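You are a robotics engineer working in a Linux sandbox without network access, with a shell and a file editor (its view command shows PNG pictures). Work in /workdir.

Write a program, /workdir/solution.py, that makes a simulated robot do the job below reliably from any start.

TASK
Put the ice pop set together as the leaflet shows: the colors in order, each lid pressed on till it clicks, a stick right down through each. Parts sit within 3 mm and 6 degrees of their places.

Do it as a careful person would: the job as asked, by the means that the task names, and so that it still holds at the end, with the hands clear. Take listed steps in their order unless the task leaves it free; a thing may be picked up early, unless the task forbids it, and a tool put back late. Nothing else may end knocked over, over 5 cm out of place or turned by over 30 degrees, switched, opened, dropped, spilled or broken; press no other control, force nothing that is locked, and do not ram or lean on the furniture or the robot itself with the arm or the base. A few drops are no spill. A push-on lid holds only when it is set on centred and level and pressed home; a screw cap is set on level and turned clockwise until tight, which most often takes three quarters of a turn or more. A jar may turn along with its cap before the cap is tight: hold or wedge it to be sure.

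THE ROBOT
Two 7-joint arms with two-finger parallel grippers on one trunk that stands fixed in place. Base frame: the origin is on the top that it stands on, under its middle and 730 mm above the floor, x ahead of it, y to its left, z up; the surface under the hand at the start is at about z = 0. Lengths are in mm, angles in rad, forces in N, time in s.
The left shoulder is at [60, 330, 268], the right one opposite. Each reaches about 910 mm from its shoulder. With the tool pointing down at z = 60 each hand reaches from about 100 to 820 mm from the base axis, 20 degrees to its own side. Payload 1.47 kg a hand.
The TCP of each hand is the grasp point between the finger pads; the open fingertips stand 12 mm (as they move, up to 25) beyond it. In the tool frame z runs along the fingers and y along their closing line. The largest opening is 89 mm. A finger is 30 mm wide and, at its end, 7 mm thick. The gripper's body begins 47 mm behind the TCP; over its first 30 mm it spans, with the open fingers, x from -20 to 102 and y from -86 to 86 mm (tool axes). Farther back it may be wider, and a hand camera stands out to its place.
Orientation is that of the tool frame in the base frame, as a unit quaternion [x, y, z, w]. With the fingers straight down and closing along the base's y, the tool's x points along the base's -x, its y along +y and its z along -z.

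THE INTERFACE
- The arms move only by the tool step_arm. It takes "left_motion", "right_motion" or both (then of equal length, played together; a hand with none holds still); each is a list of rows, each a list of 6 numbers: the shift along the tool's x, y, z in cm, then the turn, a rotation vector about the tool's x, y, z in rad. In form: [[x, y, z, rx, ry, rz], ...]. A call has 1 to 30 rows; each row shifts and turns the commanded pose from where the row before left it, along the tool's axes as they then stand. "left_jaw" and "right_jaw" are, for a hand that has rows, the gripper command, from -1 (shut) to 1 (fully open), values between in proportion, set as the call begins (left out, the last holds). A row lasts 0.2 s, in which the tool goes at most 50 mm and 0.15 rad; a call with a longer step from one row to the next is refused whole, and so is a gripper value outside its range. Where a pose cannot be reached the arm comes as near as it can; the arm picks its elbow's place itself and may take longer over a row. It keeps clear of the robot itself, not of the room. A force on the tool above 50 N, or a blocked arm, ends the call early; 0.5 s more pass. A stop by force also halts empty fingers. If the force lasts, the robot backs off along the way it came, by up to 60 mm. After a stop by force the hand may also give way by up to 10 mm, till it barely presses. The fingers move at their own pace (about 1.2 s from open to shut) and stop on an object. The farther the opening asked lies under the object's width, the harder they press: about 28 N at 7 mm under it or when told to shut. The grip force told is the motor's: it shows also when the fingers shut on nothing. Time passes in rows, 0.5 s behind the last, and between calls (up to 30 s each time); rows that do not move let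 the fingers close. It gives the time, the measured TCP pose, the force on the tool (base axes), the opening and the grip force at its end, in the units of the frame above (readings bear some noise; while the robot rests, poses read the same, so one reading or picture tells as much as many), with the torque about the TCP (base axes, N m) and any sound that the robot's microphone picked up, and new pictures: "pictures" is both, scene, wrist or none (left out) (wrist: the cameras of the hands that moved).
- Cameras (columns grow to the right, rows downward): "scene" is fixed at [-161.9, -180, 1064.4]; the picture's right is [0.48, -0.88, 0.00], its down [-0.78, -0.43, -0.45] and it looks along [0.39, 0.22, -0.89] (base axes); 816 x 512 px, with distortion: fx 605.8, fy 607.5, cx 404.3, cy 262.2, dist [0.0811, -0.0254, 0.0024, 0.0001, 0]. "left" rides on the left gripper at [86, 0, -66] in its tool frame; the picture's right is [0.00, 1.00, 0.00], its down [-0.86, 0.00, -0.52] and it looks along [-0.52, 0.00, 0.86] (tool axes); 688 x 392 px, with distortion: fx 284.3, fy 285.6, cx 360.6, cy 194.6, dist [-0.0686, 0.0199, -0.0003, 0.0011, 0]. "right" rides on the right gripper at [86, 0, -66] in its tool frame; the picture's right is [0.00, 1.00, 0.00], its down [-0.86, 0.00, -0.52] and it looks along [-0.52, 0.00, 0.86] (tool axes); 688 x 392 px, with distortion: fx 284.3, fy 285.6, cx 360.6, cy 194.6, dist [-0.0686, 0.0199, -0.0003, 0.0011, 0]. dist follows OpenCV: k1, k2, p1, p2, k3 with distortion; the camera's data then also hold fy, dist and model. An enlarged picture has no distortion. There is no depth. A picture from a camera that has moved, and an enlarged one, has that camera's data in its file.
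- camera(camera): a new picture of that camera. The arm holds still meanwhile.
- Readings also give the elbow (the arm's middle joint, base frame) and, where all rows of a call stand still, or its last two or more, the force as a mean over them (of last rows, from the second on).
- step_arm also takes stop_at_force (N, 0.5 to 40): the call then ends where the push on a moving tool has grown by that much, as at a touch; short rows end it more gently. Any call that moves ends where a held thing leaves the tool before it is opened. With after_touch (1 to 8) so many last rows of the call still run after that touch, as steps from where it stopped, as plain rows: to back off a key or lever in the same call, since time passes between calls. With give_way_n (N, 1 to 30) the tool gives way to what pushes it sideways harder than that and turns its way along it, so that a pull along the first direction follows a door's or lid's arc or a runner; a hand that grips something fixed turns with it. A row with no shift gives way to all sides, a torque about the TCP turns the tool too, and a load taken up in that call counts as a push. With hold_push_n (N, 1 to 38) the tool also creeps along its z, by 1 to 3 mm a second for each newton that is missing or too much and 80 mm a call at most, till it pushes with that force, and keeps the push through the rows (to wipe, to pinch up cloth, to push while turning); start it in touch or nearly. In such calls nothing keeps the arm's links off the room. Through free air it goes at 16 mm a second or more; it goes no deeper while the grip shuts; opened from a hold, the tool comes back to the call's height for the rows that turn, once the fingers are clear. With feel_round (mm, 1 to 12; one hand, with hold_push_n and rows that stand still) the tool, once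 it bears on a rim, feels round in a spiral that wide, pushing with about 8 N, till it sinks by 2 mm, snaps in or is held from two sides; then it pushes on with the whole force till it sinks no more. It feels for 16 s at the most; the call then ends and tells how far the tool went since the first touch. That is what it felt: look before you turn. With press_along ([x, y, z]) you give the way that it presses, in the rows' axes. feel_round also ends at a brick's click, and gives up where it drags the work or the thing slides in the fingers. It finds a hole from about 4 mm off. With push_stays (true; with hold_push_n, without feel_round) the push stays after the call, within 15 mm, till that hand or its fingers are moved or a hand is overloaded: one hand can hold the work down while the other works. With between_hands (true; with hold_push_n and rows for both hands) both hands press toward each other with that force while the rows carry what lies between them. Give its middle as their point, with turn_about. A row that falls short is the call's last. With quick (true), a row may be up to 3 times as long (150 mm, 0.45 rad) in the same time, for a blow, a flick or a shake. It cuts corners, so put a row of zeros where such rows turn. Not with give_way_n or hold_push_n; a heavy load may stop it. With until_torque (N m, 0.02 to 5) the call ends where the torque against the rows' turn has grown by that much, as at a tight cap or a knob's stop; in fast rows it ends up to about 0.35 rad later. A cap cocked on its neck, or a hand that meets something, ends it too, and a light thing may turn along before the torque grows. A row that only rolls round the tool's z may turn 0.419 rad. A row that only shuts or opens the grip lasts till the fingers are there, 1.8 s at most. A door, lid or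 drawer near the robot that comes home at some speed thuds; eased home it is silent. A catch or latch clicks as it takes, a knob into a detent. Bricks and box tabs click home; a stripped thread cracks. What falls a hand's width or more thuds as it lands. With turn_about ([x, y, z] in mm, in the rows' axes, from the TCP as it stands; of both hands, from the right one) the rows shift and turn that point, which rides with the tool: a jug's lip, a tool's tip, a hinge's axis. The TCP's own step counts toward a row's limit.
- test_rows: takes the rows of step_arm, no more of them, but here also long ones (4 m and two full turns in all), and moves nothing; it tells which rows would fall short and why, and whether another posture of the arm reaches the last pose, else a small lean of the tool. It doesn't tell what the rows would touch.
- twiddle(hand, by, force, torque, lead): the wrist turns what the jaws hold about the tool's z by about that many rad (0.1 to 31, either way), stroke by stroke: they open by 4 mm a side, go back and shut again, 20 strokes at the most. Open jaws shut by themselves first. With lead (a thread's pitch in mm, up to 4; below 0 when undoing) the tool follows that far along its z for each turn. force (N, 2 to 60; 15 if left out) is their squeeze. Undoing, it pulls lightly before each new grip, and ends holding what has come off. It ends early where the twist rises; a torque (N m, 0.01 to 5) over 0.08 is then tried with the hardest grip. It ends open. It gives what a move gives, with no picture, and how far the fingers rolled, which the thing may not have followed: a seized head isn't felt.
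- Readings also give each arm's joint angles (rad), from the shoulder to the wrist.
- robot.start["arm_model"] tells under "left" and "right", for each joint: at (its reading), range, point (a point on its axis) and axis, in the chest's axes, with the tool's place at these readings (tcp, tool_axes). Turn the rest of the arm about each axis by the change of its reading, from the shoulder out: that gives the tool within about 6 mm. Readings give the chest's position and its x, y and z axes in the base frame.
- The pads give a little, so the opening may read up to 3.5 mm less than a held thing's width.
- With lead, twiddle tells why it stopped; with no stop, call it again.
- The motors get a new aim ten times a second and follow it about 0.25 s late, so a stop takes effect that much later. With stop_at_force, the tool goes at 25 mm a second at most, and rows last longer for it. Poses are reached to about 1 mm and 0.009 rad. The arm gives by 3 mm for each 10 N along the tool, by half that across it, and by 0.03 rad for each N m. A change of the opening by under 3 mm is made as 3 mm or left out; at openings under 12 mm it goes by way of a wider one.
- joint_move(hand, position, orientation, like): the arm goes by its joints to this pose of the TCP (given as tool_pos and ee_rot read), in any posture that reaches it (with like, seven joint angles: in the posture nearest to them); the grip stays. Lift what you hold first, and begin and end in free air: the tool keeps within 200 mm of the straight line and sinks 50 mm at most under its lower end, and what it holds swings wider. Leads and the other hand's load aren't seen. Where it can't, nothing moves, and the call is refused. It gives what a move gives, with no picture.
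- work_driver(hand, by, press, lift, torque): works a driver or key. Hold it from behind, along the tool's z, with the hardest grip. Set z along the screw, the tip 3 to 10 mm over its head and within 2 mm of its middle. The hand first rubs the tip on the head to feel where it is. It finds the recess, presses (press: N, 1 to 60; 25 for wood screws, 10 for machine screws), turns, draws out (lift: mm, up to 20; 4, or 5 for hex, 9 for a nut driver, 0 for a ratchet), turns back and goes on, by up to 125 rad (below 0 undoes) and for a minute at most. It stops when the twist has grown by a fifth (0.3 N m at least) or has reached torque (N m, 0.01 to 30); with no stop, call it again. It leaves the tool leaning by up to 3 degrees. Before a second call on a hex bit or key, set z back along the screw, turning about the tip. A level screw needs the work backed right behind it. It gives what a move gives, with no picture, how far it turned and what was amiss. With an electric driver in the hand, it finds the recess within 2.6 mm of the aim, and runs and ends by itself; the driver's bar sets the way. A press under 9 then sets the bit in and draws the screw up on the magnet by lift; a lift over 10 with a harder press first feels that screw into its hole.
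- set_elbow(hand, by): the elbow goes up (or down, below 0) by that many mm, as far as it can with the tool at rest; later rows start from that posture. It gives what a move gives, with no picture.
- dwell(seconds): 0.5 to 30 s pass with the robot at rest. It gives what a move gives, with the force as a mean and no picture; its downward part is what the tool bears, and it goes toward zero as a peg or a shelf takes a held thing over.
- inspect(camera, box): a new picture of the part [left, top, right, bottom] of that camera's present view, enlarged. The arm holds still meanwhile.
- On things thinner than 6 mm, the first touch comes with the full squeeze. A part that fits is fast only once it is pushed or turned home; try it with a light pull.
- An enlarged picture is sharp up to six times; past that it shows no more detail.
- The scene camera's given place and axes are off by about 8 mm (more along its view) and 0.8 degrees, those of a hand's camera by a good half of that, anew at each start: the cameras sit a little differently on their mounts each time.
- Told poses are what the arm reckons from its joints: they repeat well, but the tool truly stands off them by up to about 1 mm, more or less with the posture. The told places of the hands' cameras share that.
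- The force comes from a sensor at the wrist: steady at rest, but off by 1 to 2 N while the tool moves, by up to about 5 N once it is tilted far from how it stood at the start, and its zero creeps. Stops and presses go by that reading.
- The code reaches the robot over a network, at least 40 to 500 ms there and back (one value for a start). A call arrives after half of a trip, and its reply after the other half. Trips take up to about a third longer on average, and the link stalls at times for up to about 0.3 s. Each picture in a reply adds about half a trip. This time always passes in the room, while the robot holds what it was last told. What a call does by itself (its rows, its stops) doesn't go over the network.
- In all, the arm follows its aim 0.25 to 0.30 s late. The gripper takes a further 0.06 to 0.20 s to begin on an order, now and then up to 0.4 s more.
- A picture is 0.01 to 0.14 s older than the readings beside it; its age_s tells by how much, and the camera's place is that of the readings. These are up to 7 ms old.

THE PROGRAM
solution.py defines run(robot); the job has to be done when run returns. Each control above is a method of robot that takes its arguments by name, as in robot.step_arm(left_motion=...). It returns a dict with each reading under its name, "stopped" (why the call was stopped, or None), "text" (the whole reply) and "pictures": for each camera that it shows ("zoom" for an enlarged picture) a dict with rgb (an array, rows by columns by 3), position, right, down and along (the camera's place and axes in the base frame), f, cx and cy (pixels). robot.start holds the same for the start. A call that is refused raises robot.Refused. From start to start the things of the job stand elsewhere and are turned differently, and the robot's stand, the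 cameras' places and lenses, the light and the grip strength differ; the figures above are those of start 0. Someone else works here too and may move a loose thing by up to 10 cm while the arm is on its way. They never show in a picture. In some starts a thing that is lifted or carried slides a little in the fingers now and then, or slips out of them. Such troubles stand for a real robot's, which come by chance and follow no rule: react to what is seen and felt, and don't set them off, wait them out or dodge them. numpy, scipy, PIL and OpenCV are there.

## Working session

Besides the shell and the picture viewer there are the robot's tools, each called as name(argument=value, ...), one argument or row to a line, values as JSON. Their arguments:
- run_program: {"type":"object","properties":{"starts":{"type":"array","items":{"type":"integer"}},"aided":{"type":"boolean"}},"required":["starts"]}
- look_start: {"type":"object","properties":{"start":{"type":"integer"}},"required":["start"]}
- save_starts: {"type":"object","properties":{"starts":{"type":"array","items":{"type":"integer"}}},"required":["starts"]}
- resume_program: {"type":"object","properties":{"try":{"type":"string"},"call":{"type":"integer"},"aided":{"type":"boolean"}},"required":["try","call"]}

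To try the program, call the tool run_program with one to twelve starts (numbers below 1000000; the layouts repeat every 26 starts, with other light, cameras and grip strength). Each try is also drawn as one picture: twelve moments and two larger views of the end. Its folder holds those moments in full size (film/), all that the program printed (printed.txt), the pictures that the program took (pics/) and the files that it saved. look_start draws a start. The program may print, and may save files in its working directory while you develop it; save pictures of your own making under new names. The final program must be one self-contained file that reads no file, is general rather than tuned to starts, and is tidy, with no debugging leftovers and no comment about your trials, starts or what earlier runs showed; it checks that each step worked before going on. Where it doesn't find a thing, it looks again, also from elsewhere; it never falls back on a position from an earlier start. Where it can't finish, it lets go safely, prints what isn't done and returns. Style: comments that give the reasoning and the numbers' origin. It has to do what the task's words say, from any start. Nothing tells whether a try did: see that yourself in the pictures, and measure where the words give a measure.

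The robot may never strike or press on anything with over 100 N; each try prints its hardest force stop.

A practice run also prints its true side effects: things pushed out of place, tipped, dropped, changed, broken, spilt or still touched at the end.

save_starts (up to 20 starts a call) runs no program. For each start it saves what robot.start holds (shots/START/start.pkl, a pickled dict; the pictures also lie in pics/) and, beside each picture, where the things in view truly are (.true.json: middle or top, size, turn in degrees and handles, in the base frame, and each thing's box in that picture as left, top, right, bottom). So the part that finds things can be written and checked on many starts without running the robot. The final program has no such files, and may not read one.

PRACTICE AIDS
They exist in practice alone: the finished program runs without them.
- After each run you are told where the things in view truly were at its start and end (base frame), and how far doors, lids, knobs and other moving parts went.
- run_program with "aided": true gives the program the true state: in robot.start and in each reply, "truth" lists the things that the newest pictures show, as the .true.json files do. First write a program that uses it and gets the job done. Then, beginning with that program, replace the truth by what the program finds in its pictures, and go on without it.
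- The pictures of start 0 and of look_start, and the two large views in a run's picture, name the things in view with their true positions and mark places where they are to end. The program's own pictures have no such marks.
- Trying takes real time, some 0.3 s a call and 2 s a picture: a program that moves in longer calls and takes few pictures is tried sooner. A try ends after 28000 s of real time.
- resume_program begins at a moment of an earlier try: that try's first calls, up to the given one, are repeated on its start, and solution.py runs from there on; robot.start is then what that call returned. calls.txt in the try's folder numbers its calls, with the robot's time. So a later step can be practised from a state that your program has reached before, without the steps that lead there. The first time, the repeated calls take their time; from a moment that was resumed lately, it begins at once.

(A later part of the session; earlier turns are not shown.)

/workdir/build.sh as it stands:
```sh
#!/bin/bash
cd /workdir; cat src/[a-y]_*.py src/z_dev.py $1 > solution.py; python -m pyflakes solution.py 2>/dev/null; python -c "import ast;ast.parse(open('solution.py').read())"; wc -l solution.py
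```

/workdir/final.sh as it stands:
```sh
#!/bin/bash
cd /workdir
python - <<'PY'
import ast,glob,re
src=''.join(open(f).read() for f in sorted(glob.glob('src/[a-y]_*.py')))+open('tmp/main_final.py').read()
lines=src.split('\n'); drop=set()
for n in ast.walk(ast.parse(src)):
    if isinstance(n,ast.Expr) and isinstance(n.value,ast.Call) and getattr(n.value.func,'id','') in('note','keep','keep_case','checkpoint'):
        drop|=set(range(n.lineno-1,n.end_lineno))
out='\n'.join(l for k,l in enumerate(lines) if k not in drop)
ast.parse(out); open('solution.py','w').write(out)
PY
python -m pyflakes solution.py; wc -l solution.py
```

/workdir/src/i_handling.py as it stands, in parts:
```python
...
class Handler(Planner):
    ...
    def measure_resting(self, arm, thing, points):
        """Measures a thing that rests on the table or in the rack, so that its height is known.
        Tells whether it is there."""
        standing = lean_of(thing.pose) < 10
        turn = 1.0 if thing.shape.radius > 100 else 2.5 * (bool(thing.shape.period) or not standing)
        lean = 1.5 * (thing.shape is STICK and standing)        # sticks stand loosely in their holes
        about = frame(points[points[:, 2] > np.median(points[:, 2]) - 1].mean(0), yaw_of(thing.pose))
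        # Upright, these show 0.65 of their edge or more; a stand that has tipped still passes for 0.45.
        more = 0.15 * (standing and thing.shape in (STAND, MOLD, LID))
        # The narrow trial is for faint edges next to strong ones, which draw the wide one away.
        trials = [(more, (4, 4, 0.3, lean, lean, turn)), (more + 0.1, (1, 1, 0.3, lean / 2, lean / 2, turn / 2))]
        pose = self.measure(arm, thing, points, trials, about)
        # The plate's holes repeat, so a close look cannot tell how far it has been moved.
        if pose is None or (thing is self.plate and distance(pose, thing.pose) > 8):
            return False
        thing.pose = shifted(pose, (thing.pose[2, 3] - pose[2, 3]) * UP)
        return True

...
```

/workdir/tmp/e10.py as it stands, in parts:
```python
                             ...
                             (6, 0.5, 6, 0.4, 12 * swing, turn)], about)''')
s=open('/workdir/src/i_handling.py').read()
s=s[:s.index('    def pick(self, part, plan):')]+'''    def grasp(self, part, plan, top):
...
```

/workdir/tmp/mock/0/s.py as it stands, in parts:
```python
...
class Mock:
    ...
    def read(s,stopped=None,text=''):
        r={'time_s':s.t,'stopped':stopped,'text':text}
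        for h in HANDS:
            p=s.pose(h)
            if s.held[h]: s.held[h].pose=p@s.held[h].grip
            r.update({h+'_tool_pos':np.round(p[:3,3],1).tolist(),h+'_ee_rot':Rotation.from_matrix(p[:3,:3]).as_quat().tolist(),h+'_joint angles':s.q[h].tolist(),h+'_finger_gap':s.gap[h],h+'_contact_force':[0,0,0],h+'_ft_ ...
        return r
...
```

```bash
cd /workdir && cp -r src tmp/src_056 && python - <<'E'
p='src/i_handling.py'
s=open(p).read()
old="""        trials = [(more, (4, 4, 0.3, lean, lean, turn)), (more + 0.1, (1, 1, 0.3, lean / 2, lean / 2, turn / 2))]
"""
new="""        trials = [(more, (4, 4, 0.3, lean, lean, turn)),
                  (more + 0.1, (1, 1, 0.3, lean / 2, lean / 2, turn / 2))]
"""
assert old in s
open(p,'w').write(s.replace(old,new))
E
cat tmp/main_plate.py; echo ------; cat tmp/main_final.py; echo -----; ./final.sh; awk 'length>110' solution.py | wc -l; cp solution.py tmp/final_a.py; sed -n 1,420p solution.py
```

```text
def inject(w,chance,salt):
    R=np.random.default_rng(int(abs(w.readings['left_tool_pos'][0])*10)+int(w.arms[0].view.focal[0]*100)+salt); done=set(); pick=w.pick; tj=w.turn_joints; due={}
    def pick2(part,plan):
        pick(part,plan); due.clear()
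        if part not in done and R.uniform()<chance[part.shape]: due[part]=R.integers(0,4); done.add(part)
    def tj2(arm,pose,like):
        if arm.load in due:
            due[arm.load]-=1
            if due[arm.load]<0:
                part=arm.load; due.clear(); mid=arm.joints+R.uniform()*(like-arm.joints); tj(arm,arm.kinematics.forward(mid)[0][0],mid)
                log('TROUBLE INJECT %d %d %d'%tuple(part.middle))
                w.robot.step_arm(**{arm.hand+'_motion':[[0.]*6]*3,arm.hand+'_jaw':min(2*(arm.gap+9)/WIDEST-1,1)})
                w.glide(arm,gap=0,pause=8)
        return tj(arm,pose,like)
    w.pick,w.turn_joints=pick2,tj2
def run(robot):
    import traceback
    w=Assembly(Spy(robot)); w.dev_start={k:v for k,v in robot.start.items() if k!='pictures'}
    keepv=[]; look=w.look
    def look2(arm):
        v=look(arm); keepv.append((w.robot.n,arm.hand,dict((k,x) for k,x in w.readings.items() if k not in('pictures',)))); return v
    w.look=look2
    try:
        try: w.find_everything()
        finally: pickle.dump(dict(keep=keepv,start=w.dev_start,sides=w.sides,things=[(th.name,th.pose) for th in w.things],mounts=[a.mount for a in w.arms]),open('survey.pkl','wb'))
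        checkpoint(w,'survey')
        inject(w,{STAND:0,PLATE:.6,MOLD:0,LID:0,STICK:0},3)
        for g in GRIPS[PLATE]:
            if g.width<20: g.cost=-30
        steps=w.steps; w.steps=lambda: itertools.islice(steps(),2); w.centre_molds=lambda: None
        w.assemble(); w.withdraw()
    except Exception:
        log(traceback.format_exc()); print(traceback.format_exc()[-150:])
------


def run(robot):
    job = Assembly(robot)
    try:
        job.find_everything()
        job.assemble()
    except Trouble as trouble:
        print(f"Not finished: {trouble}.")
        parts = [*job.stands, job.plate, *job.molds, *job.lids, *job.sticks]
        print("Not in place:", ", ".join(part.name for part in parts if not part.seated) or "none")
    finally:
        job.withdraw()
-----
2467 solution.py
0
"""Puts the ice pop set together: stands, rack plate, molds, lids, sticks, as on the leaflet.

Everything is found by fitting models of the parts to the hand cameras' pictures. The two arms
disagree by a millimetre or more, so the hand that carries a part also measures its seat.
Lengths are in mm, angles in degrees (joint angles in rad), poses are 4 x 4 matrices.
"""
import collections
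import contextlib
import copy
import functools
import itertools

import cv2
import numpy as np
from scipy import ndimage
from scipy.sparse.csgraph import dijkstra
from scipy.spatial.transform import Rotation

HANDS = ("left", "right")
UP = np.array([0.0, 0.0, 1.0])


class Trouble(Exception):
    """A step did not work; the message says which."""


class Blocked(Trouble):
    """An arm did not get where it was sent."""


class Refusal(Blocked):
    """The robot would not take a call; nothing has moved."""


class Misfit(Trouble):
    """A part, still in the hand, did not go home."""


class Missing(Trouble):
    """A thing is not where it was last seen."""

    def __init__(self, thing, how="is not where it was"):
        super().__init__(f"the {thing.name} {how}")
        self.thing = thing


class Dropped(Missing):
    """A part has left the hand."""


# ---------------------------------------------------------------------------------------------
# Frames
# ---------------------------------------------------------------------------------------------

def frame(at=(0, 0, 0), yaw=0.0, pitch=0.0, roll=0.0):
    pose = np.eye(4)
    pose[:3, :3] = Rotation.from_euler("ZYX", [yaw, pitch, roll], degrees=True).as_matrix()
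    pose[:3, 3] = at
    return pose


def screw(step):
    """The pose of six numbers: a shift and a rotation vector."""
    pose = np.eye(4)
    pose[:3, :3] = Rotation.from_rotvec(step[3:], degrees=True).as_matrix()
    pose[:3, 3] = step[:3]
    return pose


def inverse(pose):
    return np.linalg.inv(pose)


def carry(pose, points):
    return np.asarray(points, float) @ pose[:3, :3].T + pose[:3, 3]


def shifted(pose, by):
    return frame(by) @ pose


def yaw_of(pose):
    """Where the pose heads. Its y tells that, for y stays level when a part tips over."""
    return np.degrees(np.arctan2(-pose[0, 1], pose[1, 1]))


def lean_of(pose):
    """The angle between the pose's z and straight up."""
    return np.degrees(np.arccos(np.clip(pose[2, 2], -1, 1)))


def distance(a, b):
    return np.linalg.norm(a[:3, 3] - b[:3, 3])


def angle_between(a, b):
    return np.degrees(Rotation.from_matrix(a[:3, :3].T @ b[:3, :3]).magnitude())


def wrapped(angle, period=360.0):
    return (angle + period / 2) % period - period / 2


def unit(vectors):
    return vectors / np.maximum(np.linalg.norm(vectors, axis=-1, keepdims=True), 1e-9)


def grid(*axes):
    return np.array(list(itertools.product(*axes)), float)


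def tool_down(at, yaw=0.0, tilt=0.0):
    """Fingers down. At yaw 0 the camera is on the -x side; at tilt 31 it looks straight down."""
    return frame(at, yaw, 180.0 + tilt)


# ---------------------------------------------------------------------------------------------
# Shapes: unions of convex pieces, for outlines in pictures and for clearance
# ---------------------------------------------------------------------------------------------

class Piece:
    """A convex piece: its corners, and what encloses it: a box of these half sizes, grown
    sideways by radius and then to all sides by padding."""

    def __init__(self, corners, middle, half, radius=0.0, padding=0.0):
        self.corners = np.array(corners, float)
        self.middle = np.array(middle, float)
        self.size = np.array([*half, radius, padding], float)


def box(x, y, z):
    spans = np.array([x, y, z], float)
    return Piece(grid(*spans), spans.mean(1), abs(np.diff(spans))[:, 0] / 2)


def ring(radius, z, centre=(0, 0), count=40):
    turn = np.arange(count) * 2 * np.pi / count
    return np.c_[centre[0] + radius * np.cos(turn), centre[1] + radius * np.sin(turn),
                 np.full(count, float(z))]


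def lathe(*profile, centre=(0, 0)):
    """A turned piece from a convex profile of (radius, z)."""
    radii, heights = np.array(profile, float).T
    return Piece(np.vstack([ring(r, z, centre) for r, z in profile]),
                 (*centre, (heights.min() + heights.max()) / 2),
                 (0, 0, np.ptp(heights) / 2), radii.max())


def outline(x, y, z):
    """A level rectangle, counter-clockwise from above."""
    return np.array([[x[0], y[0], z], [x[1], y[0], z], [x[1], y[1], z], [x[0], y[1], z]], float)


class Shape:
    """pieces make the silhouette; marks are (paint, loop): level loops of edges inside it,
    with that paint to their left as seen from above; holes are loops that one sees through.
    The paint "any" stands for a change of colour either way."""

    def __init__(self, pieces, marks=(), holes=(), period=0.0, silhouette="own", blind=None, lit=None,
                 solid=None):
        self.pieces, self.marks, self.holes = pieces, marks, holes
        self.solid = solid or pieces    # what is in the way, where that is less than the pieces
        self.period = period            # it looks the same after this turn; 0 if it is round
        self.silhouette = silhouette    # the paint within the silhouette; None if it is of no use
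        self.blind = blind              # tells which edge points cannot be trusted
        self.lit = lit                  # the part of it that shows its paint even in the shade
        self.corners = np.vstack([piece.corners for piece in pieces])
        self.low, self.high = self.corners.min(0), self.corners.max(0)
        self.middle = (self.low + self.high) / 2
        self.radius = np.linalg.norm(self.corners - self.middle, axis=1).max()

    def bottom(self, pose):
        return carry(pose, self.corners)[:, 2].min()

    def top(self, pose):
        return carry(pose, self.corners)[:, 2].max()

    def lying(self, lean):
        """Its pose on the table, with its middle over the origin, when it leans so toward +x."""
        pose = frame(pitch=lean)
        return shifted(pose, -np.r_[carry(pose, self.middle)[:2], self.bottom(pose)])


class Thing:
    """A part or a piece of the room."""

    def __init__(self, name, shape, paint=None, pose=None):
        self.name, self.shape, self.paint, self.pose = name, shape, paint, pose
        self.grip = None        # its pose in the tool while a hand holds it
        self.base = None        # the tray or block that it stands in
        self.offset = None      # its pose in that base, while the base is looked for
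        self.former = None      # its pose before it was picked up or missed
        self.seated = False

    def at(self, pose):
        return Thing(self.name, self.shape, self.paint, pose)

    @property
    def middle(self):
        return carry(self.pose, self.shape.middle)


def capsule(start, end, radius):
    """A thing with round ends between two points."""
    length = np.linalg.norm(np.subtract(end, start))
    ball = [(radius * np.cos(a), radius * np.sin(a)) for a in np.radians([0, 40, 75])]
    corners = [ring(r, z, count=10) for r, h in ball for z in (-h, length + h)]
    corners += [ring(radius, z, count=10) for z in np.arange(60, length, 60)]
    pose = frame(start)
    pose[:3, :3] = Rotation.align_vectors([np.subtract(end, start)], [UP])[0].as_matrix()
    piece = Piece(np.vstack(corners), (0, 0, length / 2), (0, 0, length / 2), padding=radius)
    return Thing("robot", Shape([piece]), pose=pose)


class Solids:
    """The prisms round the pieces of some things; tells how far points are from them."""

    def __init__(self, things):
        self.things = things
        pieces = [(thing.pose, piece) for thing in things for piece in thing.shape.solid]
        self.poses = np.array([pose for pose, _ in pieces]).reshape(-1, 4, 4)
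        self.middles = np.array([carry(pose, piece.middle) for pose, piece in pieces]).reshape(-1, 3)
        self.sizes = np.array([piece.size for _, piece in pieces]).reshape(-1, 5)
        halves = self.sizes[:, :3] + self.sizes[:, 3:4] * (1, 1, 0) + self.sizes[:, 4:]
        self.extents = (abs(self.poses[:, :3, :3]) @ halves[..., None])[..., 0]

    def distance(self, points, within=60.0):
        """Distances beyond within are told as within; inside a prism they are below zero."""
        flat = points.reshape(-1, 3)
        nearest = np.full(len(flat), float(within))
        columns = np.ascontiguousarray(flat.T)
        lows, highs = self.middles - self.extents - within, self.middles + self.extents + within
        for k in np.flatnonzero((lows < flat.max(0)).all(1) & (highs > flat.min(0)).all(1)):
            near = np.flatnonzero(((columns > lows[k, :, None]) & (columns < highs[k, :, None])).all(0))
            x, y, z = (abs((flat[near] - self.middles[k]) @ self.poses[k, :3, :3]) - self.sizes[k, :3]).T
            side = (np.hypot(np.maximum(x, 0), np.maximum(y, 0))
                    + np.minimum(np.maximum(x, y), 0) - self.sizes[k, 3])
            gap = (np.hypot(np.maximum(side, 0), np.maximum(z, 0))
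                   + np.minimum(np.maximum(side, z), 0) - self.sizes[k, 4])
            nearest[near] = np.minimum(nearest[near], gap)
        return nearest.reshape(points.shape[:-1])

    def hide(self, points, eye, step=4.0, margin=1.5):
        """Whether the way from each point to the eye is blocked, or nearly so."""
        if not len(points):
            return np.zeros(0, bool)
        ways = eye - points
        lengths = np.linalg.norm(ways, axis=1)[:, None]
        along = np.minimum(np.arange(step + 1, lengths.max(), step), lengths - 20) / lengths
        return (self.distance(points[:, None] + along[..., None] * ways[:, None], margin + 2) < margin).any(1)


# The parts' sizes come from enlarged pictures of them, taken from several sides. Each has its
# origin in the middle of its underside. The tray's white strip is on its -y side, so along its
# +x the colours follow as the leaflet's view from above shows them.
COLOURS = ("red", "orange", "yellow", "green", "purple")
PITCH = 50.0                    # between the molds
SOCKET_X, PEG_Y = 138.0, 17.0   # the stands' places in the tray, their pegs' places on them
TRAY_FLOOR, SOCKET_TOP = 4.0, 18.0
STAND_TOP, PEG_TOP = 68.0, 82.0
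PLATE_TOP = 10.0
COLLAR_UNDERSIDE, COLLAR_TOP, MOLD_TOP = 62.0, 66.0, 80.0
LID_DECK, LID_TOP = 12.0, 24.0
STICK_LENGTH, STICK_PITCH = 135.0, 36.0
BLOCK_TOP, BLOCK_HOLE_FLOOR = 30.0, 5.0

STRIP = outline((-100, 100), (-45.5, -33.5), TRAY_FLOOR + 0.4)
STRIP_AND_LABELS = Shape([box((-160, 160), (-50, -33), (0, 12))])
SOCKETS = [box((x - 13.5, x + 13.5), (-31.5, 31.5), (TRAY_FLOOR, SOCKET_TOP)) for x in (-SOCKET_X, SOCKET_X)]
TRAY = Shape([box((-160, 160), (-50, 50), (0, 12))] + SOCKETS,
             marks=[("white", STRIP)], holes=[STRIP], period=360,
             solid=[box((-160, 160), (-50, 50), (0, TRAY_FLOOR))] + SOCKETS
             + [box((-160, 160), (side * 46, side * 50), (0, 12)) for side in (-1, 1)]
             + [box((side * 156, side * 160), (-50, 50), (0, 12)) for side in (-1, 1)],
             # The rim may hide the strip's outer edge, and white labels cover the wall beside it.
             blind=lambda p: (p[:, 1] < -43) & (p[:, 2] < 11) & ((p[:, 2] > 1) | (abs(p[:, 0]) > 96)))
STAND = Shape([box((-10, 10), (-28, 28), (0, 16)), box((-6, 6), (-28, 28), (16, STAND_TOP))]
              + [lathe((3.5, STAND_TOP), (3.5, 80.8), (2.3, PEG_TOP), centre=(0, y))
                 for y in (-PEG_Y, PEG_Y)],
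              # In the shade its white sides take the colour of whatever they face.
              marks=[("any", outline((-5.9, 5.9), (-27.9, 27.9), STAND_TOP)),
                     ("any", outline((-9.9, 9.9), (-27.9, 27.9), 16))]
              + [("any", ring(2.3, PEG_TOP, (0, y), 16)) for y in (-PEG_Y, PEG_Y)],
              period=180, silhouette="any", lit=Shape([box((-6, 6), (-28, 28), (STAND_TOP, STAND_TOP + 1))]))
PLATE_HOLES = ([ring(18.23, PLATE_TOP, (PITCH * i, 0))[::-1] for i in range(-2, 3)]
               + [ring(4.2, PLATE_TOP, (x, y), 16)[::-1]
                  for x in (-SOCKET_X, SOCKET_X) for y in (-PEG_Y, PEG_Y)])
PLATE = Shape([box((-150, 150), (-28, 28), (0, PLATE_TOP))],
              marks=[("white", loop) for loop in
                     PLATE_HOLES + [outline((-150, 150), (-28.1, 28.1), PLATE_TOP)]],
              holes=PLATE_HOLES[:5], period=180, silhouette=None)
MOLD = Shape([lathe((13.2, 0), (18.15, COLLAR_UNDERSIDE)),
              lathe((21.5, COLLAR_UNDERSIDE), (21.5, COLLAR_TOP)),
              lathe((18.5, COLLAR_TOP), (18.5, 79), (17.5, MOLD_TOP))],
             marks=[("light", ring(14.95, MOLD_TOP)[::-1])])
LID = Shape([lathe((22.15, 0), (22.15, LID_DECK)), lathe((8, LID_DECK), (8, LID_TOP))],
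            marks=[("light", ring(3.5, 22, count=20)[::-1])])
STICK = Shape([lathe((2.4, 0), (3, 0.6), (3, STICK_LENGTH - 0.6), (2.4, STICK_LENGTH))],
              silhouette="any")
BLOCK = Shape([box((-93, 93), (-30, 30), (0, BLOCK_TOP))], period=180)
# The leaflet lies on a wedge, 420 wide and 303 up its slope, which leans toward its frame's +x.
BOARD_LEAN = 30.0
BOARD = Shape([Piece([(x, y, z) for y in (-210, 210) for x, z in ((0, 0), (0, 303), (170, 98))],
                     (85, 0, 151.5), (85, 210, 151.5))], period=360, silhouette="any",
              lit=Shape([box((0, 1), (-210, 210), (0, 303))]))

# The leans at which a fallen part comes to rest on the table, as follows from its shape: a stand on
# its foot and top, a mold on its base and collar, a lid on its deck and chimney; or upside down.
FALLEN = {STAND: [94.4], PLATE: [], MOLD: [82.4, 180], LID: [140, 180], STICK: [90]}


def restated(shape, pose, reverse=False):
    """The same place, told so that a round part's y is level. A stick or the plate is the same
    end for end; it is told with its z upward, or with reverse the other way round."""
    if shape in (STICK, PLATE) and (lean_of(pose) > 90) != reverse:
        pose = pose @ frame(2 * shape.middle, roll=180)
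    if not shape.period and 3 < lean_of(pose) < 177:
        pose = frame(pose[:3, 3], np.degrees(np.arctan2(pose[1, 2], pose[0, 2])), lean_of(pose))
    return pose


def fingertip_reach(gap):
    """How far the fingertips stand beyond the TCP: they swing on links 55 mm long."""
    return np.sqrt(55.0 ** 2 - (gap / 2 - 9.0) ** 2) - 30.0


def finger_shape(gap):
    """Pads, their backs, knuckles and links, in the tool frame."""
    tip = fingertip_reach(gap)
    return Shape([box((-wide, wide), (side * (gap / 2 + inner), side * (gap / 2 + outer)),
                      (tip - start, tip - end))
                  for side in (-1, 1) for wide, inner, outer, start, end in
                  ((15, 0, 7, 40, 0), (10, 5, 12, 45, 14), (13, 0, 17, 58, 39),
                   (13, -4, 32, 75, 53))])


# ---------------------------------------------------------------------------------------------
# Pictures
# ---------------------------------------------------------------------------------------------

# Each paint's hue and how far it strays in light and shade, once the table is made gray.
HUES = {"red": (1, 9), "orange": (22, 8), "yellow": (46, 11), "green": (135, 22),
        "purple": (272, 25), "teal": (186, 18), "brown": (18, 14), "wood": (30, 12)}
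TOOL_TO_CAMERA = frame((86.5, 0, -67), 0, -31.1) @ frame(yaw=90)   # as the robot tells it


def smoothstep(values, low, high):
    return np.clip((values - low) / (high - low), 0, 1)


class View:
    """A picture with its camera. mount is the camera's true pose in its told one; gray is the
    table's colour, which a wide picture measures for itself."""

    def __init__(self, picture, mount, gap, gray=None, robot=(), arm=None):
        self.arm = arm
        self.robot = list(robot)        # the robot's own links as they stood, which may be in view
        self.told = np.eye(4)
        axes = np.column_stack([picture[name] for name in ("right", "down", "along")])
        self.told[:3, :3] = Rotation.from_matrix(axes).as_matrix()
        self.told[:3, 3] = picture["position"]
        self.focal = np.array([picture["f"], picture.get("fy", picture["f"])])
        self.centre = np.array([picture["cx"], picture["cy"]])
        self.lens = np.array(picture.get("dist", np.zeros(5)), float)
        self.height, self.width = picture["rgb"].shape[:2]
        self.remount(mount)
        self.mask_fingers(gap)
        rgb = cv2.GaussianBlur(picture["rgb"].astype(np.float32), (0, 0), 0.8)
        self.gray = self._table_colour(rgb) if gray is None else gray
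        self.rgb = rgb / self.gray.astype(np.float32)          # the table is now about (1, 1, 1)
        self.hue, self.saturation, self.value = cv2.split(cv2.cvtColor(self.rgb, cv2.COLOR_RGB2HSV))

    def remount(self, mount):
        self.pose = self.told @ mount
        self.eye = self.pose[:3, 3]

    def mask_fingers(self, gap):
        fingers = self.draw(finger_shape(gap), self.told @ inverse(TOOL_TO_CAMERA))
        self.clear = ~cv2.dilate(fingers, np.ones((3, 3)), iterations=int(self.focal[0] / 40)).astype(bool)

    def with_gap(self, gap):
        view = copy.copy(self)
        view.mask_fingers(gap)
        return view

    def from_tool(self, tool):
        """The same camera with the tool elsewhere, to tell what it would see from there."""
        view = copy.copy(self)
        view.told = tool @ TOOL_TO_CAMERA
        view.remount(np.eye(4))
        return view

    def sees(self, points, obstacles, step):
        pixels = self.project(points)
        seen = sample(self.clear.astype(np.uint8), pixels[None])[0] > 0
        seen[seen] = ~obstacles.hide(points[seen], self.eye, step)
        return seen

    def _table_colour(self, rgb):
        """The table is the commonest gray; the paper is twice as light, the fingers are black."""
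        pixels = rgb[self.clear][::7]
        top = pixels.max(1)
        grays = pixels[(np.ptp(pixels, axis=1) < 0.26 * top) & (top > 45) & (top < 165)]
        if len(grays) < 100:
            return np.full(3, 100.0)
        level = grays.mean(1)
        return np.median(grays[abs(level / np.percentile(level, 40) - 1) < 0.25], axis=0)

    def project(self, points):
        local = (points - self.eye) @ self.pose[:3, :3]
        x, y = np.moveaxis(local[..., :2] / np.maximum(local[..., 2:], 5.0), -1, 0)
        k1, k2, p1, p2 = self.lens[:4]
        r = np.minimum(x * x + y * y, 2.5)      # the lens formula holds within the picture only
        gain = 1 + r * (k1 + r * k2)
        bent = np.stack([x * gain + 2 * p1 * x * y * (r < 2.5) + p2 * (r + 2 * x * x) * (r < 2.5),
                         y * gain + p1 * (r + 2 * y * y) * (r < 2.5) + 2 * p2 * x * y * (r < 2.5)], -1)
        return bent * self.focal + self.centre
    def onto(self, pixels, z):
python3.13: No module named pyflakes
```

```bash
cd /workdir && ./build.sh tmp/main_plate.py && sed -n 420,900p tmp/final_a.py
```

```text
2582 solution.py
    def onto(self, pixels, z):
        """Where the pixels' rays meet the level z."""
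        matrix = np.array([[self.focal[0], 0, self.centre[0]], [0, self.focal[1], self.centre[1]],
                           [0, 0, 1]])
        flat = cv2.undistortPoints(np.array(pixels, float).reshape(-1, 1, 2), matrix, self.lens)
        rays = np.c_[flat[:, 0], np.ones(len(flat))] @ self.pose[:3, :3].T
        return self.eye + rays * ((z - self.eye[2]) / np.minimum(rays[:, 2], -1e-3))[:, None]

    def inside(self, pixels, margin=0):
        return ((pixels >= margin) & (pixels <= (self.width - 1 - margin,
                                                 self.height - 1 - margin))).all(-1)

    def scale_at(self, point):
        """Pixels to the mm at that point."""
        return self.focal[0] / max((point - self.eye) @ self.pose[:3, 2], 30.0)

    def draw(self, shape, pose, window=None):
        """The shape's silhouette as a mask of the picture, or of a (left, top, right, bottom)."""
        left, top, right, bottom = window or (0, 0, self.width, self.height)
        mask = np.zeros((bottom - top, right - left), np.uint8)
        loops = [(piece.corners, 1) for piece in shape.pieces] + [(h, 0) for h in shape.holes]
        for corners, paint in loops:
            pixels = self._in_front(carry(pose, corners))
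            if len(pixels):
                hull = cv2.convexHull(np.rint((pixels - (left, top)) * 16).astype(np.int32))
                cv2.fillConvexPoly(mask, hull, paint, shift=4)
        return mask

    def _in_front(self, points):
        """The pixels of those points that are in front of the camera."""
        return np.clip(self.project(points[(points - self.eye) @ self.pose[:3, 2] > 5]), -8000, 8000)

    def silhouette(self, thing):
        return self.draw(thing.shape, thing.pose)

    def window(self, thing, grow=0.0):
        """(left, top, right, bottom) round the thing within the picture; None if out of view."""
        pixels = self._in_front(carry(thing.pose, thing.shape.corners))
        if not len(pixels):
            return None
        margin = grow * np.ptp(pixels, axis=0).min() + 3
        low = np.maximum(pixels.min(0) - margin, 0).astype(int)
        high = np.minimum(pixels.max(0) + margin, (self.width, self.height)).astype(int)
        return (*low.tolist(), *high.tolist()) if (high - low > 4).all() else None

    def _hue_match(self, paint):
        hue, spread = HUES[paint]
        off = (180 - abs(abs(self.hue - hue) - 180)) / (1.2 * spread)
        return 1 / (1 + np.square(off * off))

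    @functools.lru_cache(maxsize=2)
    def likeness(self, paint):
        """How much each pixel looks like that paint, from 0 to 1."""
        if paint in ("white", "paper"):
            # White in shade is no lighter than the table in the light, so compare it with the table
            # close by. That includes sunlit patches, except for paper, which would pass for one.
            table = self.table_mask() if paint == "paper" else self.table_mask(lightest=1.7)
            table = table.astype(np.float32)
            nearby = ((cv2.GaussianBlur(table * self.value, (0, 0), 9) + 0.01)
                      / (cv2.GaussianBlur(table, (0, 0), 9) + 0.01))
            like = smoothstep(self.value / nearby, 1.12, 1.4) * smoothstep(-self.saturation, -0.3, -0.2)
        else:
            like = self._hue_match(paint) * smoothstep(self.value, 0.08, 0.16)
            if paint == "brown":
                like *= smoothstep(self.saturation, 0.2, 0.35) * smoothstep(-self.value, -1.15, -0.85)
            elif paint == "wood":       # paler than the orange parts, lighter than the block
                like *= (smoothstep(self.saturation, 0.15, 0.25) * smoothstep(-self.saturation, -0.72, -0.58)
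                         * smoothstep(self.value, 0.8, 1.1))
            elif paint in COLOURS[:3]:
                like *= smoothstep(self.saturation, 0.35, 0.5)
            else:
                like *= smoothstep(self.saturation, 0.2, 0.35)
        return like.astype(np.float32)

    @functools.lru_cache(maxsize=4)
    def slopes(self, paint, blur, coarse):
        """The height of steps in that paint, along the columns and along the rows. The likeness
        ignores shading, which suits a coarse search; the plain amount puts edges where they are."""
        if paint == "light":
            amount = self.value
        elif paint == "any":
            red, green, blue = cv2.split(self.rgb)
            level = (red + green + blue) / 3 + 0.2
            amount = cv2.merge([0.8 * np.log(level), (red - blue) / level,
                                (green - (red + blue) / 2) / level])
        elif paint == "white":
            amount = self.rgb.min(2)
        elif coarse:
            amount = self.likeness(paint)
        else:
            amount = self._hue_match(paint) * self.saturation * self.value
        amount = cv2.GaussianBlur(amount.astype(np.float32), (0, 0), blur)
        return np.dstack(np.gradient(amount, axis=(1, 0))) * np.float32(2.5 * np.hypot(blur, 1))

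    def table_mask(self, lightest=1.22):
        """Plain gray areas larger than a stand's face, up to that much lighter than the table mostly is."""
        level = cv2.GaussianBlur(self.value, (0, 0), 1.2)
        slope = np.hypot(*np.gradient(np.log(level + 0.05)))
        plain = (self.saturation < 0.2) & (level > 0.45) & (slope < 0.025) & self.clear
        labels, count = ndimage.label(plain)
        least = max(3500 * (self.focal[0] / self.eye[2]) ** 2, 1500)
        ids = 1 + np.flatnonzero(np.bincount(labels.ravel(), minlength=count + 1)[1:] > least)
        if not len(ids):
            return np.zeros_like(plain)
        return np.isin(labels, ids[np.array(ndimage.median(level, labels, ids)) < lightest])


def find_table(views):
    """The gray table's four edges, from its wooden rim, as (outward normal, distance from the
    origin, whether it was seen). For an edge out of view, the distance is that of the farthest
    bit of table in view."""
    tops, rims = [], []
    for view in views:
        table = view.table_mask()
        wood = (abs(wrapped(view.hue - 30)) < 14) & (view.saturation > 0.3) & (view.value > 0.9)
        beside = cv2.dilate(table.astype(np.uint8), np.ones((11, 11))).astype(bool)
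        first = wood & ~cv2.erode(wood.astype(np.uint8), np.ones((3, 3))).astype(bool)
        for found, mask, stride in ((tops, table, 23), (rims, first & beside & view.clear, 1)):
            pixels = np.argwhere(mask)[::stride, ::-1]
            if len(pixels):
                points = view.onto(pixels, 0.0)
                found.append(points[np.linalg.norm(points - view.eye, axis=1) < 1100, :2])
    if not tops or not rims:
        return []
    tops, rims = np.vstack(tops), np.vstack(rims)

    def edge(angle):
        """The count of rim points on the best line with little table beyond it, and its place."""
        normal = np.array([np.cos(np.radians(angle)), np.sin(np.radians(angle))])
        most, bound = np.percentile(tops @ normal, [88, 98])
        counts, places = np.histogram(rims @ normal, np.arange(most, bound + 300, 4.0))
        counts = np.convolve(counts, [1, 2, 1], "same")
        return counts.max(), places[counts.argmax()], normal, bound

    square = max(np.arange(0, 90, 0.5),
                 key=lambda angle: sum(edge(angle + 90 * k)[0] ** 2 for k in range(4)))
    sides = []
    for angle in square + 90 * np.arange(4):
        count, place, normal, bound = edge(angle)
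        sides.append((np.r_[normal, 0.0], place if count > 60 else bound, count > 60))
    return sides


# ---------------------------------------------------------------------------------------------
# Measuring: a part's edges are fitted to those in the pictures
# ---------------------------------------------------------------------------------------------

def sample(image, pixels, outside=0.0):
    """The image at an array of pixels (rows x columns x 2), interpolated."""
    return cv2.remap(image, pixels.astype(np.float32), None, cv2.INTER_LINEAR,
                     borderMode=cv2.BORDER_CONSTANT, borderValue=[outside] * 4)


class Edges:
    """Points on the edges that a view should show of a thing: where they lie on the thing, the
    way inward in the picture and the paint that lies that way."""

    def __init__(self, view, thing, others):
        shape, pose = thing.shape, thing.pose
        eye_level = carry(inverse(pose), view.eye)[2]
        loops = [(paint, loop, False) for paint, loop in shape.marks if loop[0, 2] < eye_level]
        for piece in shape.pieces if shape.silhouette else ():
            pixels = view.project(carry(pose, piece.corners)).astype(np.float32)
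            order = cv2.convexHull(pixels, clockwise=True, returnPoints=False)[:, 0]
            loops.append((thing.paint if shape.silhouette == "own" else "any", piece.corners[order], True))
        covered = view.draw(shape, pose)
        for other in others.things if thing.paint in COLOURS else ():
            if other.paint == thing.paint:      # a lid has no outline against its mold
                covered |= view.silhouette(other)
        itself = Solids([thing])
        self.scale = view.scale_at(thing.middle)
        spacing = max(1.0, 3.0 / self.scale)
        points, normals, paints = [np.zeros((0, 3))], [np.zeros((0, 2))], []
        for paint, loop, is_silhouette in loops:
            loop = np.vstack([loop, loop[:1]])
            run = np.r_[0, np.cumsum(np.linalg.norm(np.diff(loop, axis=0), axis=1))]
            stops = np.arange(spacing / 2, run[-1], max(spacing, run[-1] / 300))
            here, ahead = (np.column_stack([np.interp(stops + by, run, c) for c in loop.T])
                           for by in (0, 0.02))
            pixels = view.project(carry(pose, here))
            way = view.project(carry(pose, ahead)) - pixels
            inward = unit(way)[:, ::-1] * (1, -1)
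            keep = view.inside(pixels, 6) & (sample(view.clear.astype(np.uint8), pixels[None])[0] > 0)
            keep &= np.linalg.norm(way, axis=1) > 0.004 * self.scale      # not end on
            if is_silhouette:
                keep &= sample(covered, (pixels - 2.5 * inward)[None])[0] == 0
            elif paint == "any":
                keep &= ~itself.hide(carry(pose, here), view.eye, margin=-0.3)
            points.append(here[keep])
            normals.append(inward[keep])
            paints += [paint] * int(keep.sum())
        points, normals = np.vstack(points), np.vstack(normals)
        keep = ~others.hide(carry(pose, points), view.eye)
        if shape.blind:
            keep &= ~shape.blind(points)
        self.view, self.points, self.normals = view, points[keep], normals[keep]
        self.paints = np.array(paints, dtype=str)[keep]

    def steps(self, pixels, blur, coarse=False):
        """By how much the paint rises inward, at rows of trial pixels for the points."""
        rise = np.zeros(pixels.shape[:2], np.float32)
        for paint in set(self.paints):
            mine = self.paints == paint
            slopes = sample(self.view.slopes(paint, blur, coarse), pixels[:, mine])
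            half = slopes.shape[2] // 2
            across = (slopes[..., :half] * self.normals[mine, :1]
                      + slopes[..., half:] * self.normals[mine, 1:])
            rise[:, mine] = across[..., 0] if half == 1 else np.linalg.norm(across, axis=2)
        return rise

    def match(self, pose, reach):
        """Looks up to reach pixels to both sides for the true edge; near ones count for more."""
        pixels = self.view.project(carry(pose, self.points))
        offsets = np.arange(-reach - 1, reach + 1.01, 0.5)
        rise = self.steps(pixels + offsets[:, None, None] * self.normals, 0.8)
        before, here, after = rise[:-2], rise[1:-1], rise[2:]
        merit = here * ((here >= before) & (here > after)) / (1 + (offsets[1:-1, None] / reach * 2) ** 2)
        pick = merit.argmax(0), np.arange(len(pixels))
        bend = np.minimum(before[pick] - 2 * here[pick] + after[pick], -1e-6)
        found = offsets[1:-1][pick[0]] + 0.25 * (before[pick] - after[pick]) / bend
        self.found = pixels + np.clip(found, -reach - 1, reach + 1)[:, None] * self.normals
        self.weight = smoothstep(here[pick], 0.02, 0.08) * (merit[pick] > 0)

    def misses(self, pose, inset=0.0):
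        offsets = self.view.project(carry(pose, self.points)) - self.found
        return (offsets * self.normals).sum(1) + inset * self.scale


class Doubt:
    """How far a thing may be from its pose: standard deviations along and round the axes of a
    frame. By default that is the thing's own frame."""

    def __init__(self, thing, spread, about=None):
        self.spread = np.maximum(np.array(spread, float), 1e-3)
        self.about = thing.pose if about is None else about
        self.within = inverse(self.about) @ thing.pose

    def pose(self, step):
        return self.about @ screw(step) @ self.within


def painted(view, thing, others):
    """The share of the thing's outline that has its paint 2 mm farther in."""
    edges = Edges(view, thing, others)
    pixels = view.project(carry(thing.pose, edges.points)) + 2 * edges.scale * edges.normals
    return sample(view.likeness(thing.paint), pixels[None]).mean() if len(pixels) else 0.0


def importance(slopes):
    """Shares for edge points, from how far each unknown moves each of them across its edge. Half goes
    by leverage: the few points on a stick's tip tell its swing, which all the others do not."""
    leverage = (slopes * np.linalg.solve(slopes.T @ slopes + 0.1 * len(slopes) * np.eye(slopes.shape[1]),
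                                         slopes.T).T).sum(1) + 1e-9
    return (1 / len(slopes) + leverage / leverage.sum()) / 2


def snap(edges, doubt):
    """The step within the doubt that lays most edge points on edges: a random search that
    narrows round its best, on ever sharper pictures. It needs no close first guess."""
    random = np.random.default_rng(0)
    best = np.zeros(6)
    for narrowing in (1.6, 0.45, 0.15):
        def pixels_at(step):
            return edges.view.project(carry(doubt.pose(step), edges.points))
        pixels = pixels_at(best)
        flow = np.array([pixels_at(best + 0.1 * change) - pixels for change in np.diag(doubt.spread)]) * 10
        trials = random.normal(0, narrowing, (900, 6)) * (np.arange(900) > 0)[:, None]
        blur = np.clip(0.2 * narrowing * np.sqrt((flow ** 2).sum((0, 2)).mean()), 1.0, 8.0)
        rise = edges.steps(pixels + np.tensordot(trials, flow, 1), round(blur), coarse=True)
        doubtful = ((best / doubt.spread + trials) ** 2).sum(1)
        merit = np.sqrt(np.maximum(rise, 0)) @ importance((flow * edges.normals).sum(2).T)
        best = best + trials[(merit - 0.002 * doubtful).argmax()] * doubt.spread
    return best


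def fit(views, thing, others, spread, about=None, mount=None):
    """Gives the thing's pose and the share of its edge that lies on an edge of the pictures.
    With mount, the camera's mount is fitted as well and comes as a third result."""
    doubt = Doubt(thing, spread, about)
    # The unknowns: the pose; how far bevels and blur set the edges in, which would otherwise pass
    # for distance; and the mount.
    scale = np.r_[doubt.spread, 0.3, [3.0] * 3, [0.6] * 3][:7 if mount is None else 13]
    state = np.zeros(len(scale))
    groups = []
    for view in views:
        edges = Edges(view, thing, others)
        if len(edges.points) >= 15:
            loose = doubt if mount is None else Doubt(thing, (5, 5, 3, 0.5, 0.5, 1.5))
            step = snap(edges, loose)
            edges = Edges(view, thing.at(loose.pose(step)), others)
            if len(edges.points) >= 15:
                edges.match(loose.pose(step), 4)
                groups.append(edges)
                state[:6] = step if mount is None else 0

    def misses(state):
        if mount is not None:
            for view in views:
                view.remount(mount @ screw(state[7:]))
        pose = doubt.pose(state[:6])
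        return np.concatenate([edges.misses(pose, state[6]) for edges in groups])

    def slopes(state):
        moved = np.column_stack([misses(state + 0.01 * change) for change in np.diag(scale)])
        return (moved - misses(state)[:, None]) * 100

    for tolerances in ((6, 3, 1.5), (1.5, 1, 0.8), (0.8, 0.8, 0.8)):
        if groups:
            # Neighbouring points err together, by the pixel and by the model's faults alike.
            weight = np.concatenate([edges.weight / (2.5 + (0.5 * edges.scale) ** 2) for edges in groups])
            for tolerance in tolerances:
                slope, now = slopes(state), misses(state)
                trust = weight / (1 + (now / tolerance) ** 2)
                state = state - scale * np.linalg.solve(slope.T * trust @ slope + np.eye(len(scale)),
                                                        slope.T * trust @ now + state / scale)
            misses(state)
        pose = doubt.pose(state[:6])
        groups = [edges for edges in (Edges(edges.view, thing.at(pose), others) for edges in groups)
                  if len(edges.points)]
        for edges in groups:
            edges.match(pose, 3)
    found = [edges.weight * (abs(edges.misses(pose, state[6])) < 0.8 + 0.2 * edges.scale) for edges in groups]
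    share = np.concatenate(found) @ importance(slopes(state)[:, :6]) if found else 0.0
    return (pose, share) + (() if mount is None else (mount @ screw(state[7:]),))


# ---------------------------------------------------------------------------------------------
# Finding: patches of a part's paint suggest places, and its silhouette in all views decides
# ---------------------------------------------------------------------------------------------

class Search:
    """Looks for one thing in some views. What the known things cover tells nothing either way,
    unless its paint shows there: it may stand in front of them, or lie on them."""

    def __init__(self, views, thing, known, overhang):
        self.thing, self.overhang = thing, overhang
        # The robot and the leaflet may pass for any paint, and wood and warm colours for each other.
        alike = [None, "paper", thing.paint]
        alike += COLOURS[:3] * (thing.paint == "wood") + ("wood", "brown") * (thing.paint in COLOURS[:3])
        self.views = []
        for view in views:
            free, paint = view.clear.copy(), view.likeness(thing.paint)
            if thing.paint == "wood" and paint.any():       # so is the table's rim, 15 mm wide
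                pixels = np.argwhere(paint > 0)
                free[tuple(pixels.T)] &= overhang(view.onto(pixels[:, ::-1], 0), 22) == 0
            for other in known + view.robot:
                if view.window(other):
                    # A stick may lean by 12 mm in its hole, and must not be taken for another.
                    play = 12 * view.scale_at(other.middle) * (thing.shape is other.shape is STICK)
                    covered = cv2.dilate(view.draw(Shape(other.shape.pieces), other.pose), np.ones((3, 3)),
                                         iterations=int(view.focal[0] / 400 + play) + 2) > 0
                    if thing.shape in FALLEN and other.paint not in alike:
                        covered &= paint < 0.5
                    if thing.paint == "white" and other.shape is TRAY:
                        covered |= cv2.dilate(view.draw(STRIP_AND_LABELS, other.pose), np.ones((5, 5))) > 0
                    free &= ~covered
            self.views.append((view, free, paint * free))

    def overlap(self, pose, views=None):
        """The share that silhouette and paint have in common; less where little of it shows, or
        where it would stand out over the table's edge."""
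        shape, common, joint = self.thing.shape, 0.0, 0.0
        for view, free, paint in self.views if views is None else views:
            window = view.window(self.thing.at(pose), grow=0.6 if shape is BOARD else 0.2)
            if window:
                part = np.s_[window[1]:window[3], window[0]:window[2]]
                drawn = view.draw(shape, pose, window) * free[part]
                lit = shape.lit if lean_of(pose) < 45 else None
                due = drawn
                if lit:     # its shaded faces count for little
                    due = drawn * np.maximum(view.draw(lit, pose, window), 0.05 + 0.15 * paint[part])
                pixels = view.project(carry(pose, (lit if lit and shape is STAND else shape).corners))
                whole = cv2.contourArea(cv2.convexHull(pixels.astype(np.float32))) + 1
                common += (due * paint[part]).sum() / whole
                joint += (due + (1 - drawn) * paint[part]).sum() / whole
        overhang = self.overhang(carry(pose, shape.corners[::1 + len(shape.corners) // 20])).max()
        return common / (joint + 0.3) / (1 + (overhang / 100) ** 2)

    def support(self, pose):
        """Like the overlap, but half of it counts without the view that helps most, since a lit
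        patch can fool any one view."""
        without = min(self.overlap(pose, self.views[:k] + self.views[k + 1:]) for k in range(len(self.views)))
        return (self.overlap(pose) + without) / 2

    def patches(self):
        """Each view's patches of the paint that are of about the right size, by their middle pixels."""
        shape = self.thing.shape
        for entry in self.views:
            view, _, paint = entry
            patches = cv2.morphologyEx((paint > 0.5).astype(np.uint8), cv2.MORPH_CLOSE, np.ones((5, 5)))
            _, _, stats, centres = cv2.connectedComponentsWithStats(patches)
            for area, centre in zip(stats[1:, cv2.CC_STAT_AREA], centres[1:]):
                size = area / (shape.radius * view.scale_at(view.onto(centre, 20)[0])) ** 2
                if (0.015 if shape is STICK else 0.08) < size < 6:
                    yield entry, centre

    def guess(self, entry, at, lean, spin=0.0):
        """The pose with its middle there, that lean and that spin about its own z that best
        explains this one view."""
        shape = self.thing.shape
        turns = np.arange(0, 360 if lean % 180 else shape.period or 1, 6 if shape is STICK else 15)
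        return max((frame(at, turn, lean) @ frame(yaw=spin) @ frame(-shape.middle) for turn in turns),
                   key=lambda pose: self.overlap(pose, [entry]))

    def on_the_table(self, lean, spin=0.0):
        """(overlap, pose) of the likeliest place where it rests on the table with that lean and spin."""
        shape = self.thing.shape
        height = -shape.bottom(frame(pitch=lean) @ frame(yaw=spin) @ frame(-shape.middle))
        places = [(entry, entry[0].onto(centre, height)[0]) for entry, centre in self.patches()]
        guesses = [self.guess(entry, at, lean, spin) for entry, at in places if not self.overhang(at)]
        if shape is not BOARD:
            return self.best(guesses, 4)
        # A picture shows only a part of the leaflet, which hardly tells where it faces.
        middles = [frame(carry(guess, BOARD.middle)) for guess in guesses]
        return self.best([middle @ frame(yaw=turn) @ inverse(middle) @ guess
                          for middle, guess in zip(middles, guesses) for turn in range(0, 360, 45)], 12)

    def anywhere(self):
        """The same, but it may lean on other things or lie on them. The other views tell how far
        along its ray a patch is."""
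        blurred = [(view, cv2.GaussianBlur(paint, (0, 0), view.focal[0] / 75))
                   for view, _, paint in self.views]
        # Its middle may be as high as when it stands on a lid of the rack.
        heights = np.arange(3, 118 + self.thing.shape.middle[2], 5)
        places = []
        for entry, centre in self.patches():
            ray = entry[0].onto([centre] * len(heights), heights)
            support = sum(sample(paint, view.project(ray)[None])[0] for view, paint in blurred)
            at = np.average(ray, 0, np.exp(8 * support))
            if not self.overhang(at):
                places.append((support.max(), entry, at))
        places.sort(key=lambda place: -place[0])
        leans = range(0, 91, 15) if self.thing.shape in (STICK, PLATE) else range(0, 181, 20)
        return self.best([self.thing.former] + [self.guess(entry, at, lean) for _, entry, at in places[:6]
                                                for lean in leans], 7, propped=True)

    def end_for_end(self, pose, propped):
        """(overlap, pose) for a lying part that points the other way."""
        middle = frame(carry(pose, self.thing.shape.middle))
        return self.polish(middle @ frame(yaw=180) @ inverse(middle) @ pose, propped)

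    def best(self, guesses, count, propped=False):
        """Polishes so many of the best guesses that are unlike each other."""
        found = []
        scored = [(self.overlap(pose), pose) for pose in guesses]
        for score, pose in sorted(scored, key=lambda pair: -pair[0]):
            if len(found) < count and score > 0.1 and all(
                    distance(pose, other) > 20 or angle_between(pose, other) > 30 for _, other in found):
                found.append(self.polish(pose, propped))
        return max((pair for pair in found if not self.overhang(pair[1][:3, 3])), key=lambda pair: pair[0],
                   default=(0, None))

    def polish(self, pose, propped):
        """Slides and turns it on the table, and if propped also along and round its own axes, in
        ever smaller steps. With that freedom any pose fits a little better, which is taken off."""
        shape = self.thing.shape
        score = self.overlap(pose)
        sliding = [0, 1, 5] if shape.period or lean_of(pose) > 10 else [0, 1]
        step = max(shape.radius / 3, 12.0)
        while step > 1 - 0.5 * propped:
            steps = np.diag([step] * 3 + [np.degrees(step / shape.radius)] * 3)
            own = pose @ frame(shape.middle)
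            level = frame(own[:3, 3], yaw_of(pose))
            moves = [(level, steps[k]) for k in sliding] + [(own, change) for change in steps] * propped
            trials = [about @ screw(sign * change) @ inverse(about) @ pose
                      for about, change in moves for sign in (-1, 1)]
            trials = [shifted(trial, max(-shape.bottom(trial), 0) * UP) for trial in trials]
            better, moved = max(((self.overlap(trial), trial) for trial in trials), key=lambda pair: pair[0])
            if better > score + 1e-3:
                score, pose = better, moved
            else:
                step /= 2
        return score - 0.07 * propped, pose


# ---------------------------------------------------------------------------------------------
# The arms: kinematics, clearance and ways through the room
# ---------------------------------------------------------------------------------------------

JOINT_MARGIN = 0.06     # rad kept from each joint's ends, so that small corrections still fit
ROOM_MARGIN = 14.0      # what the arm's links keep from everything, over what the fingers keep
```

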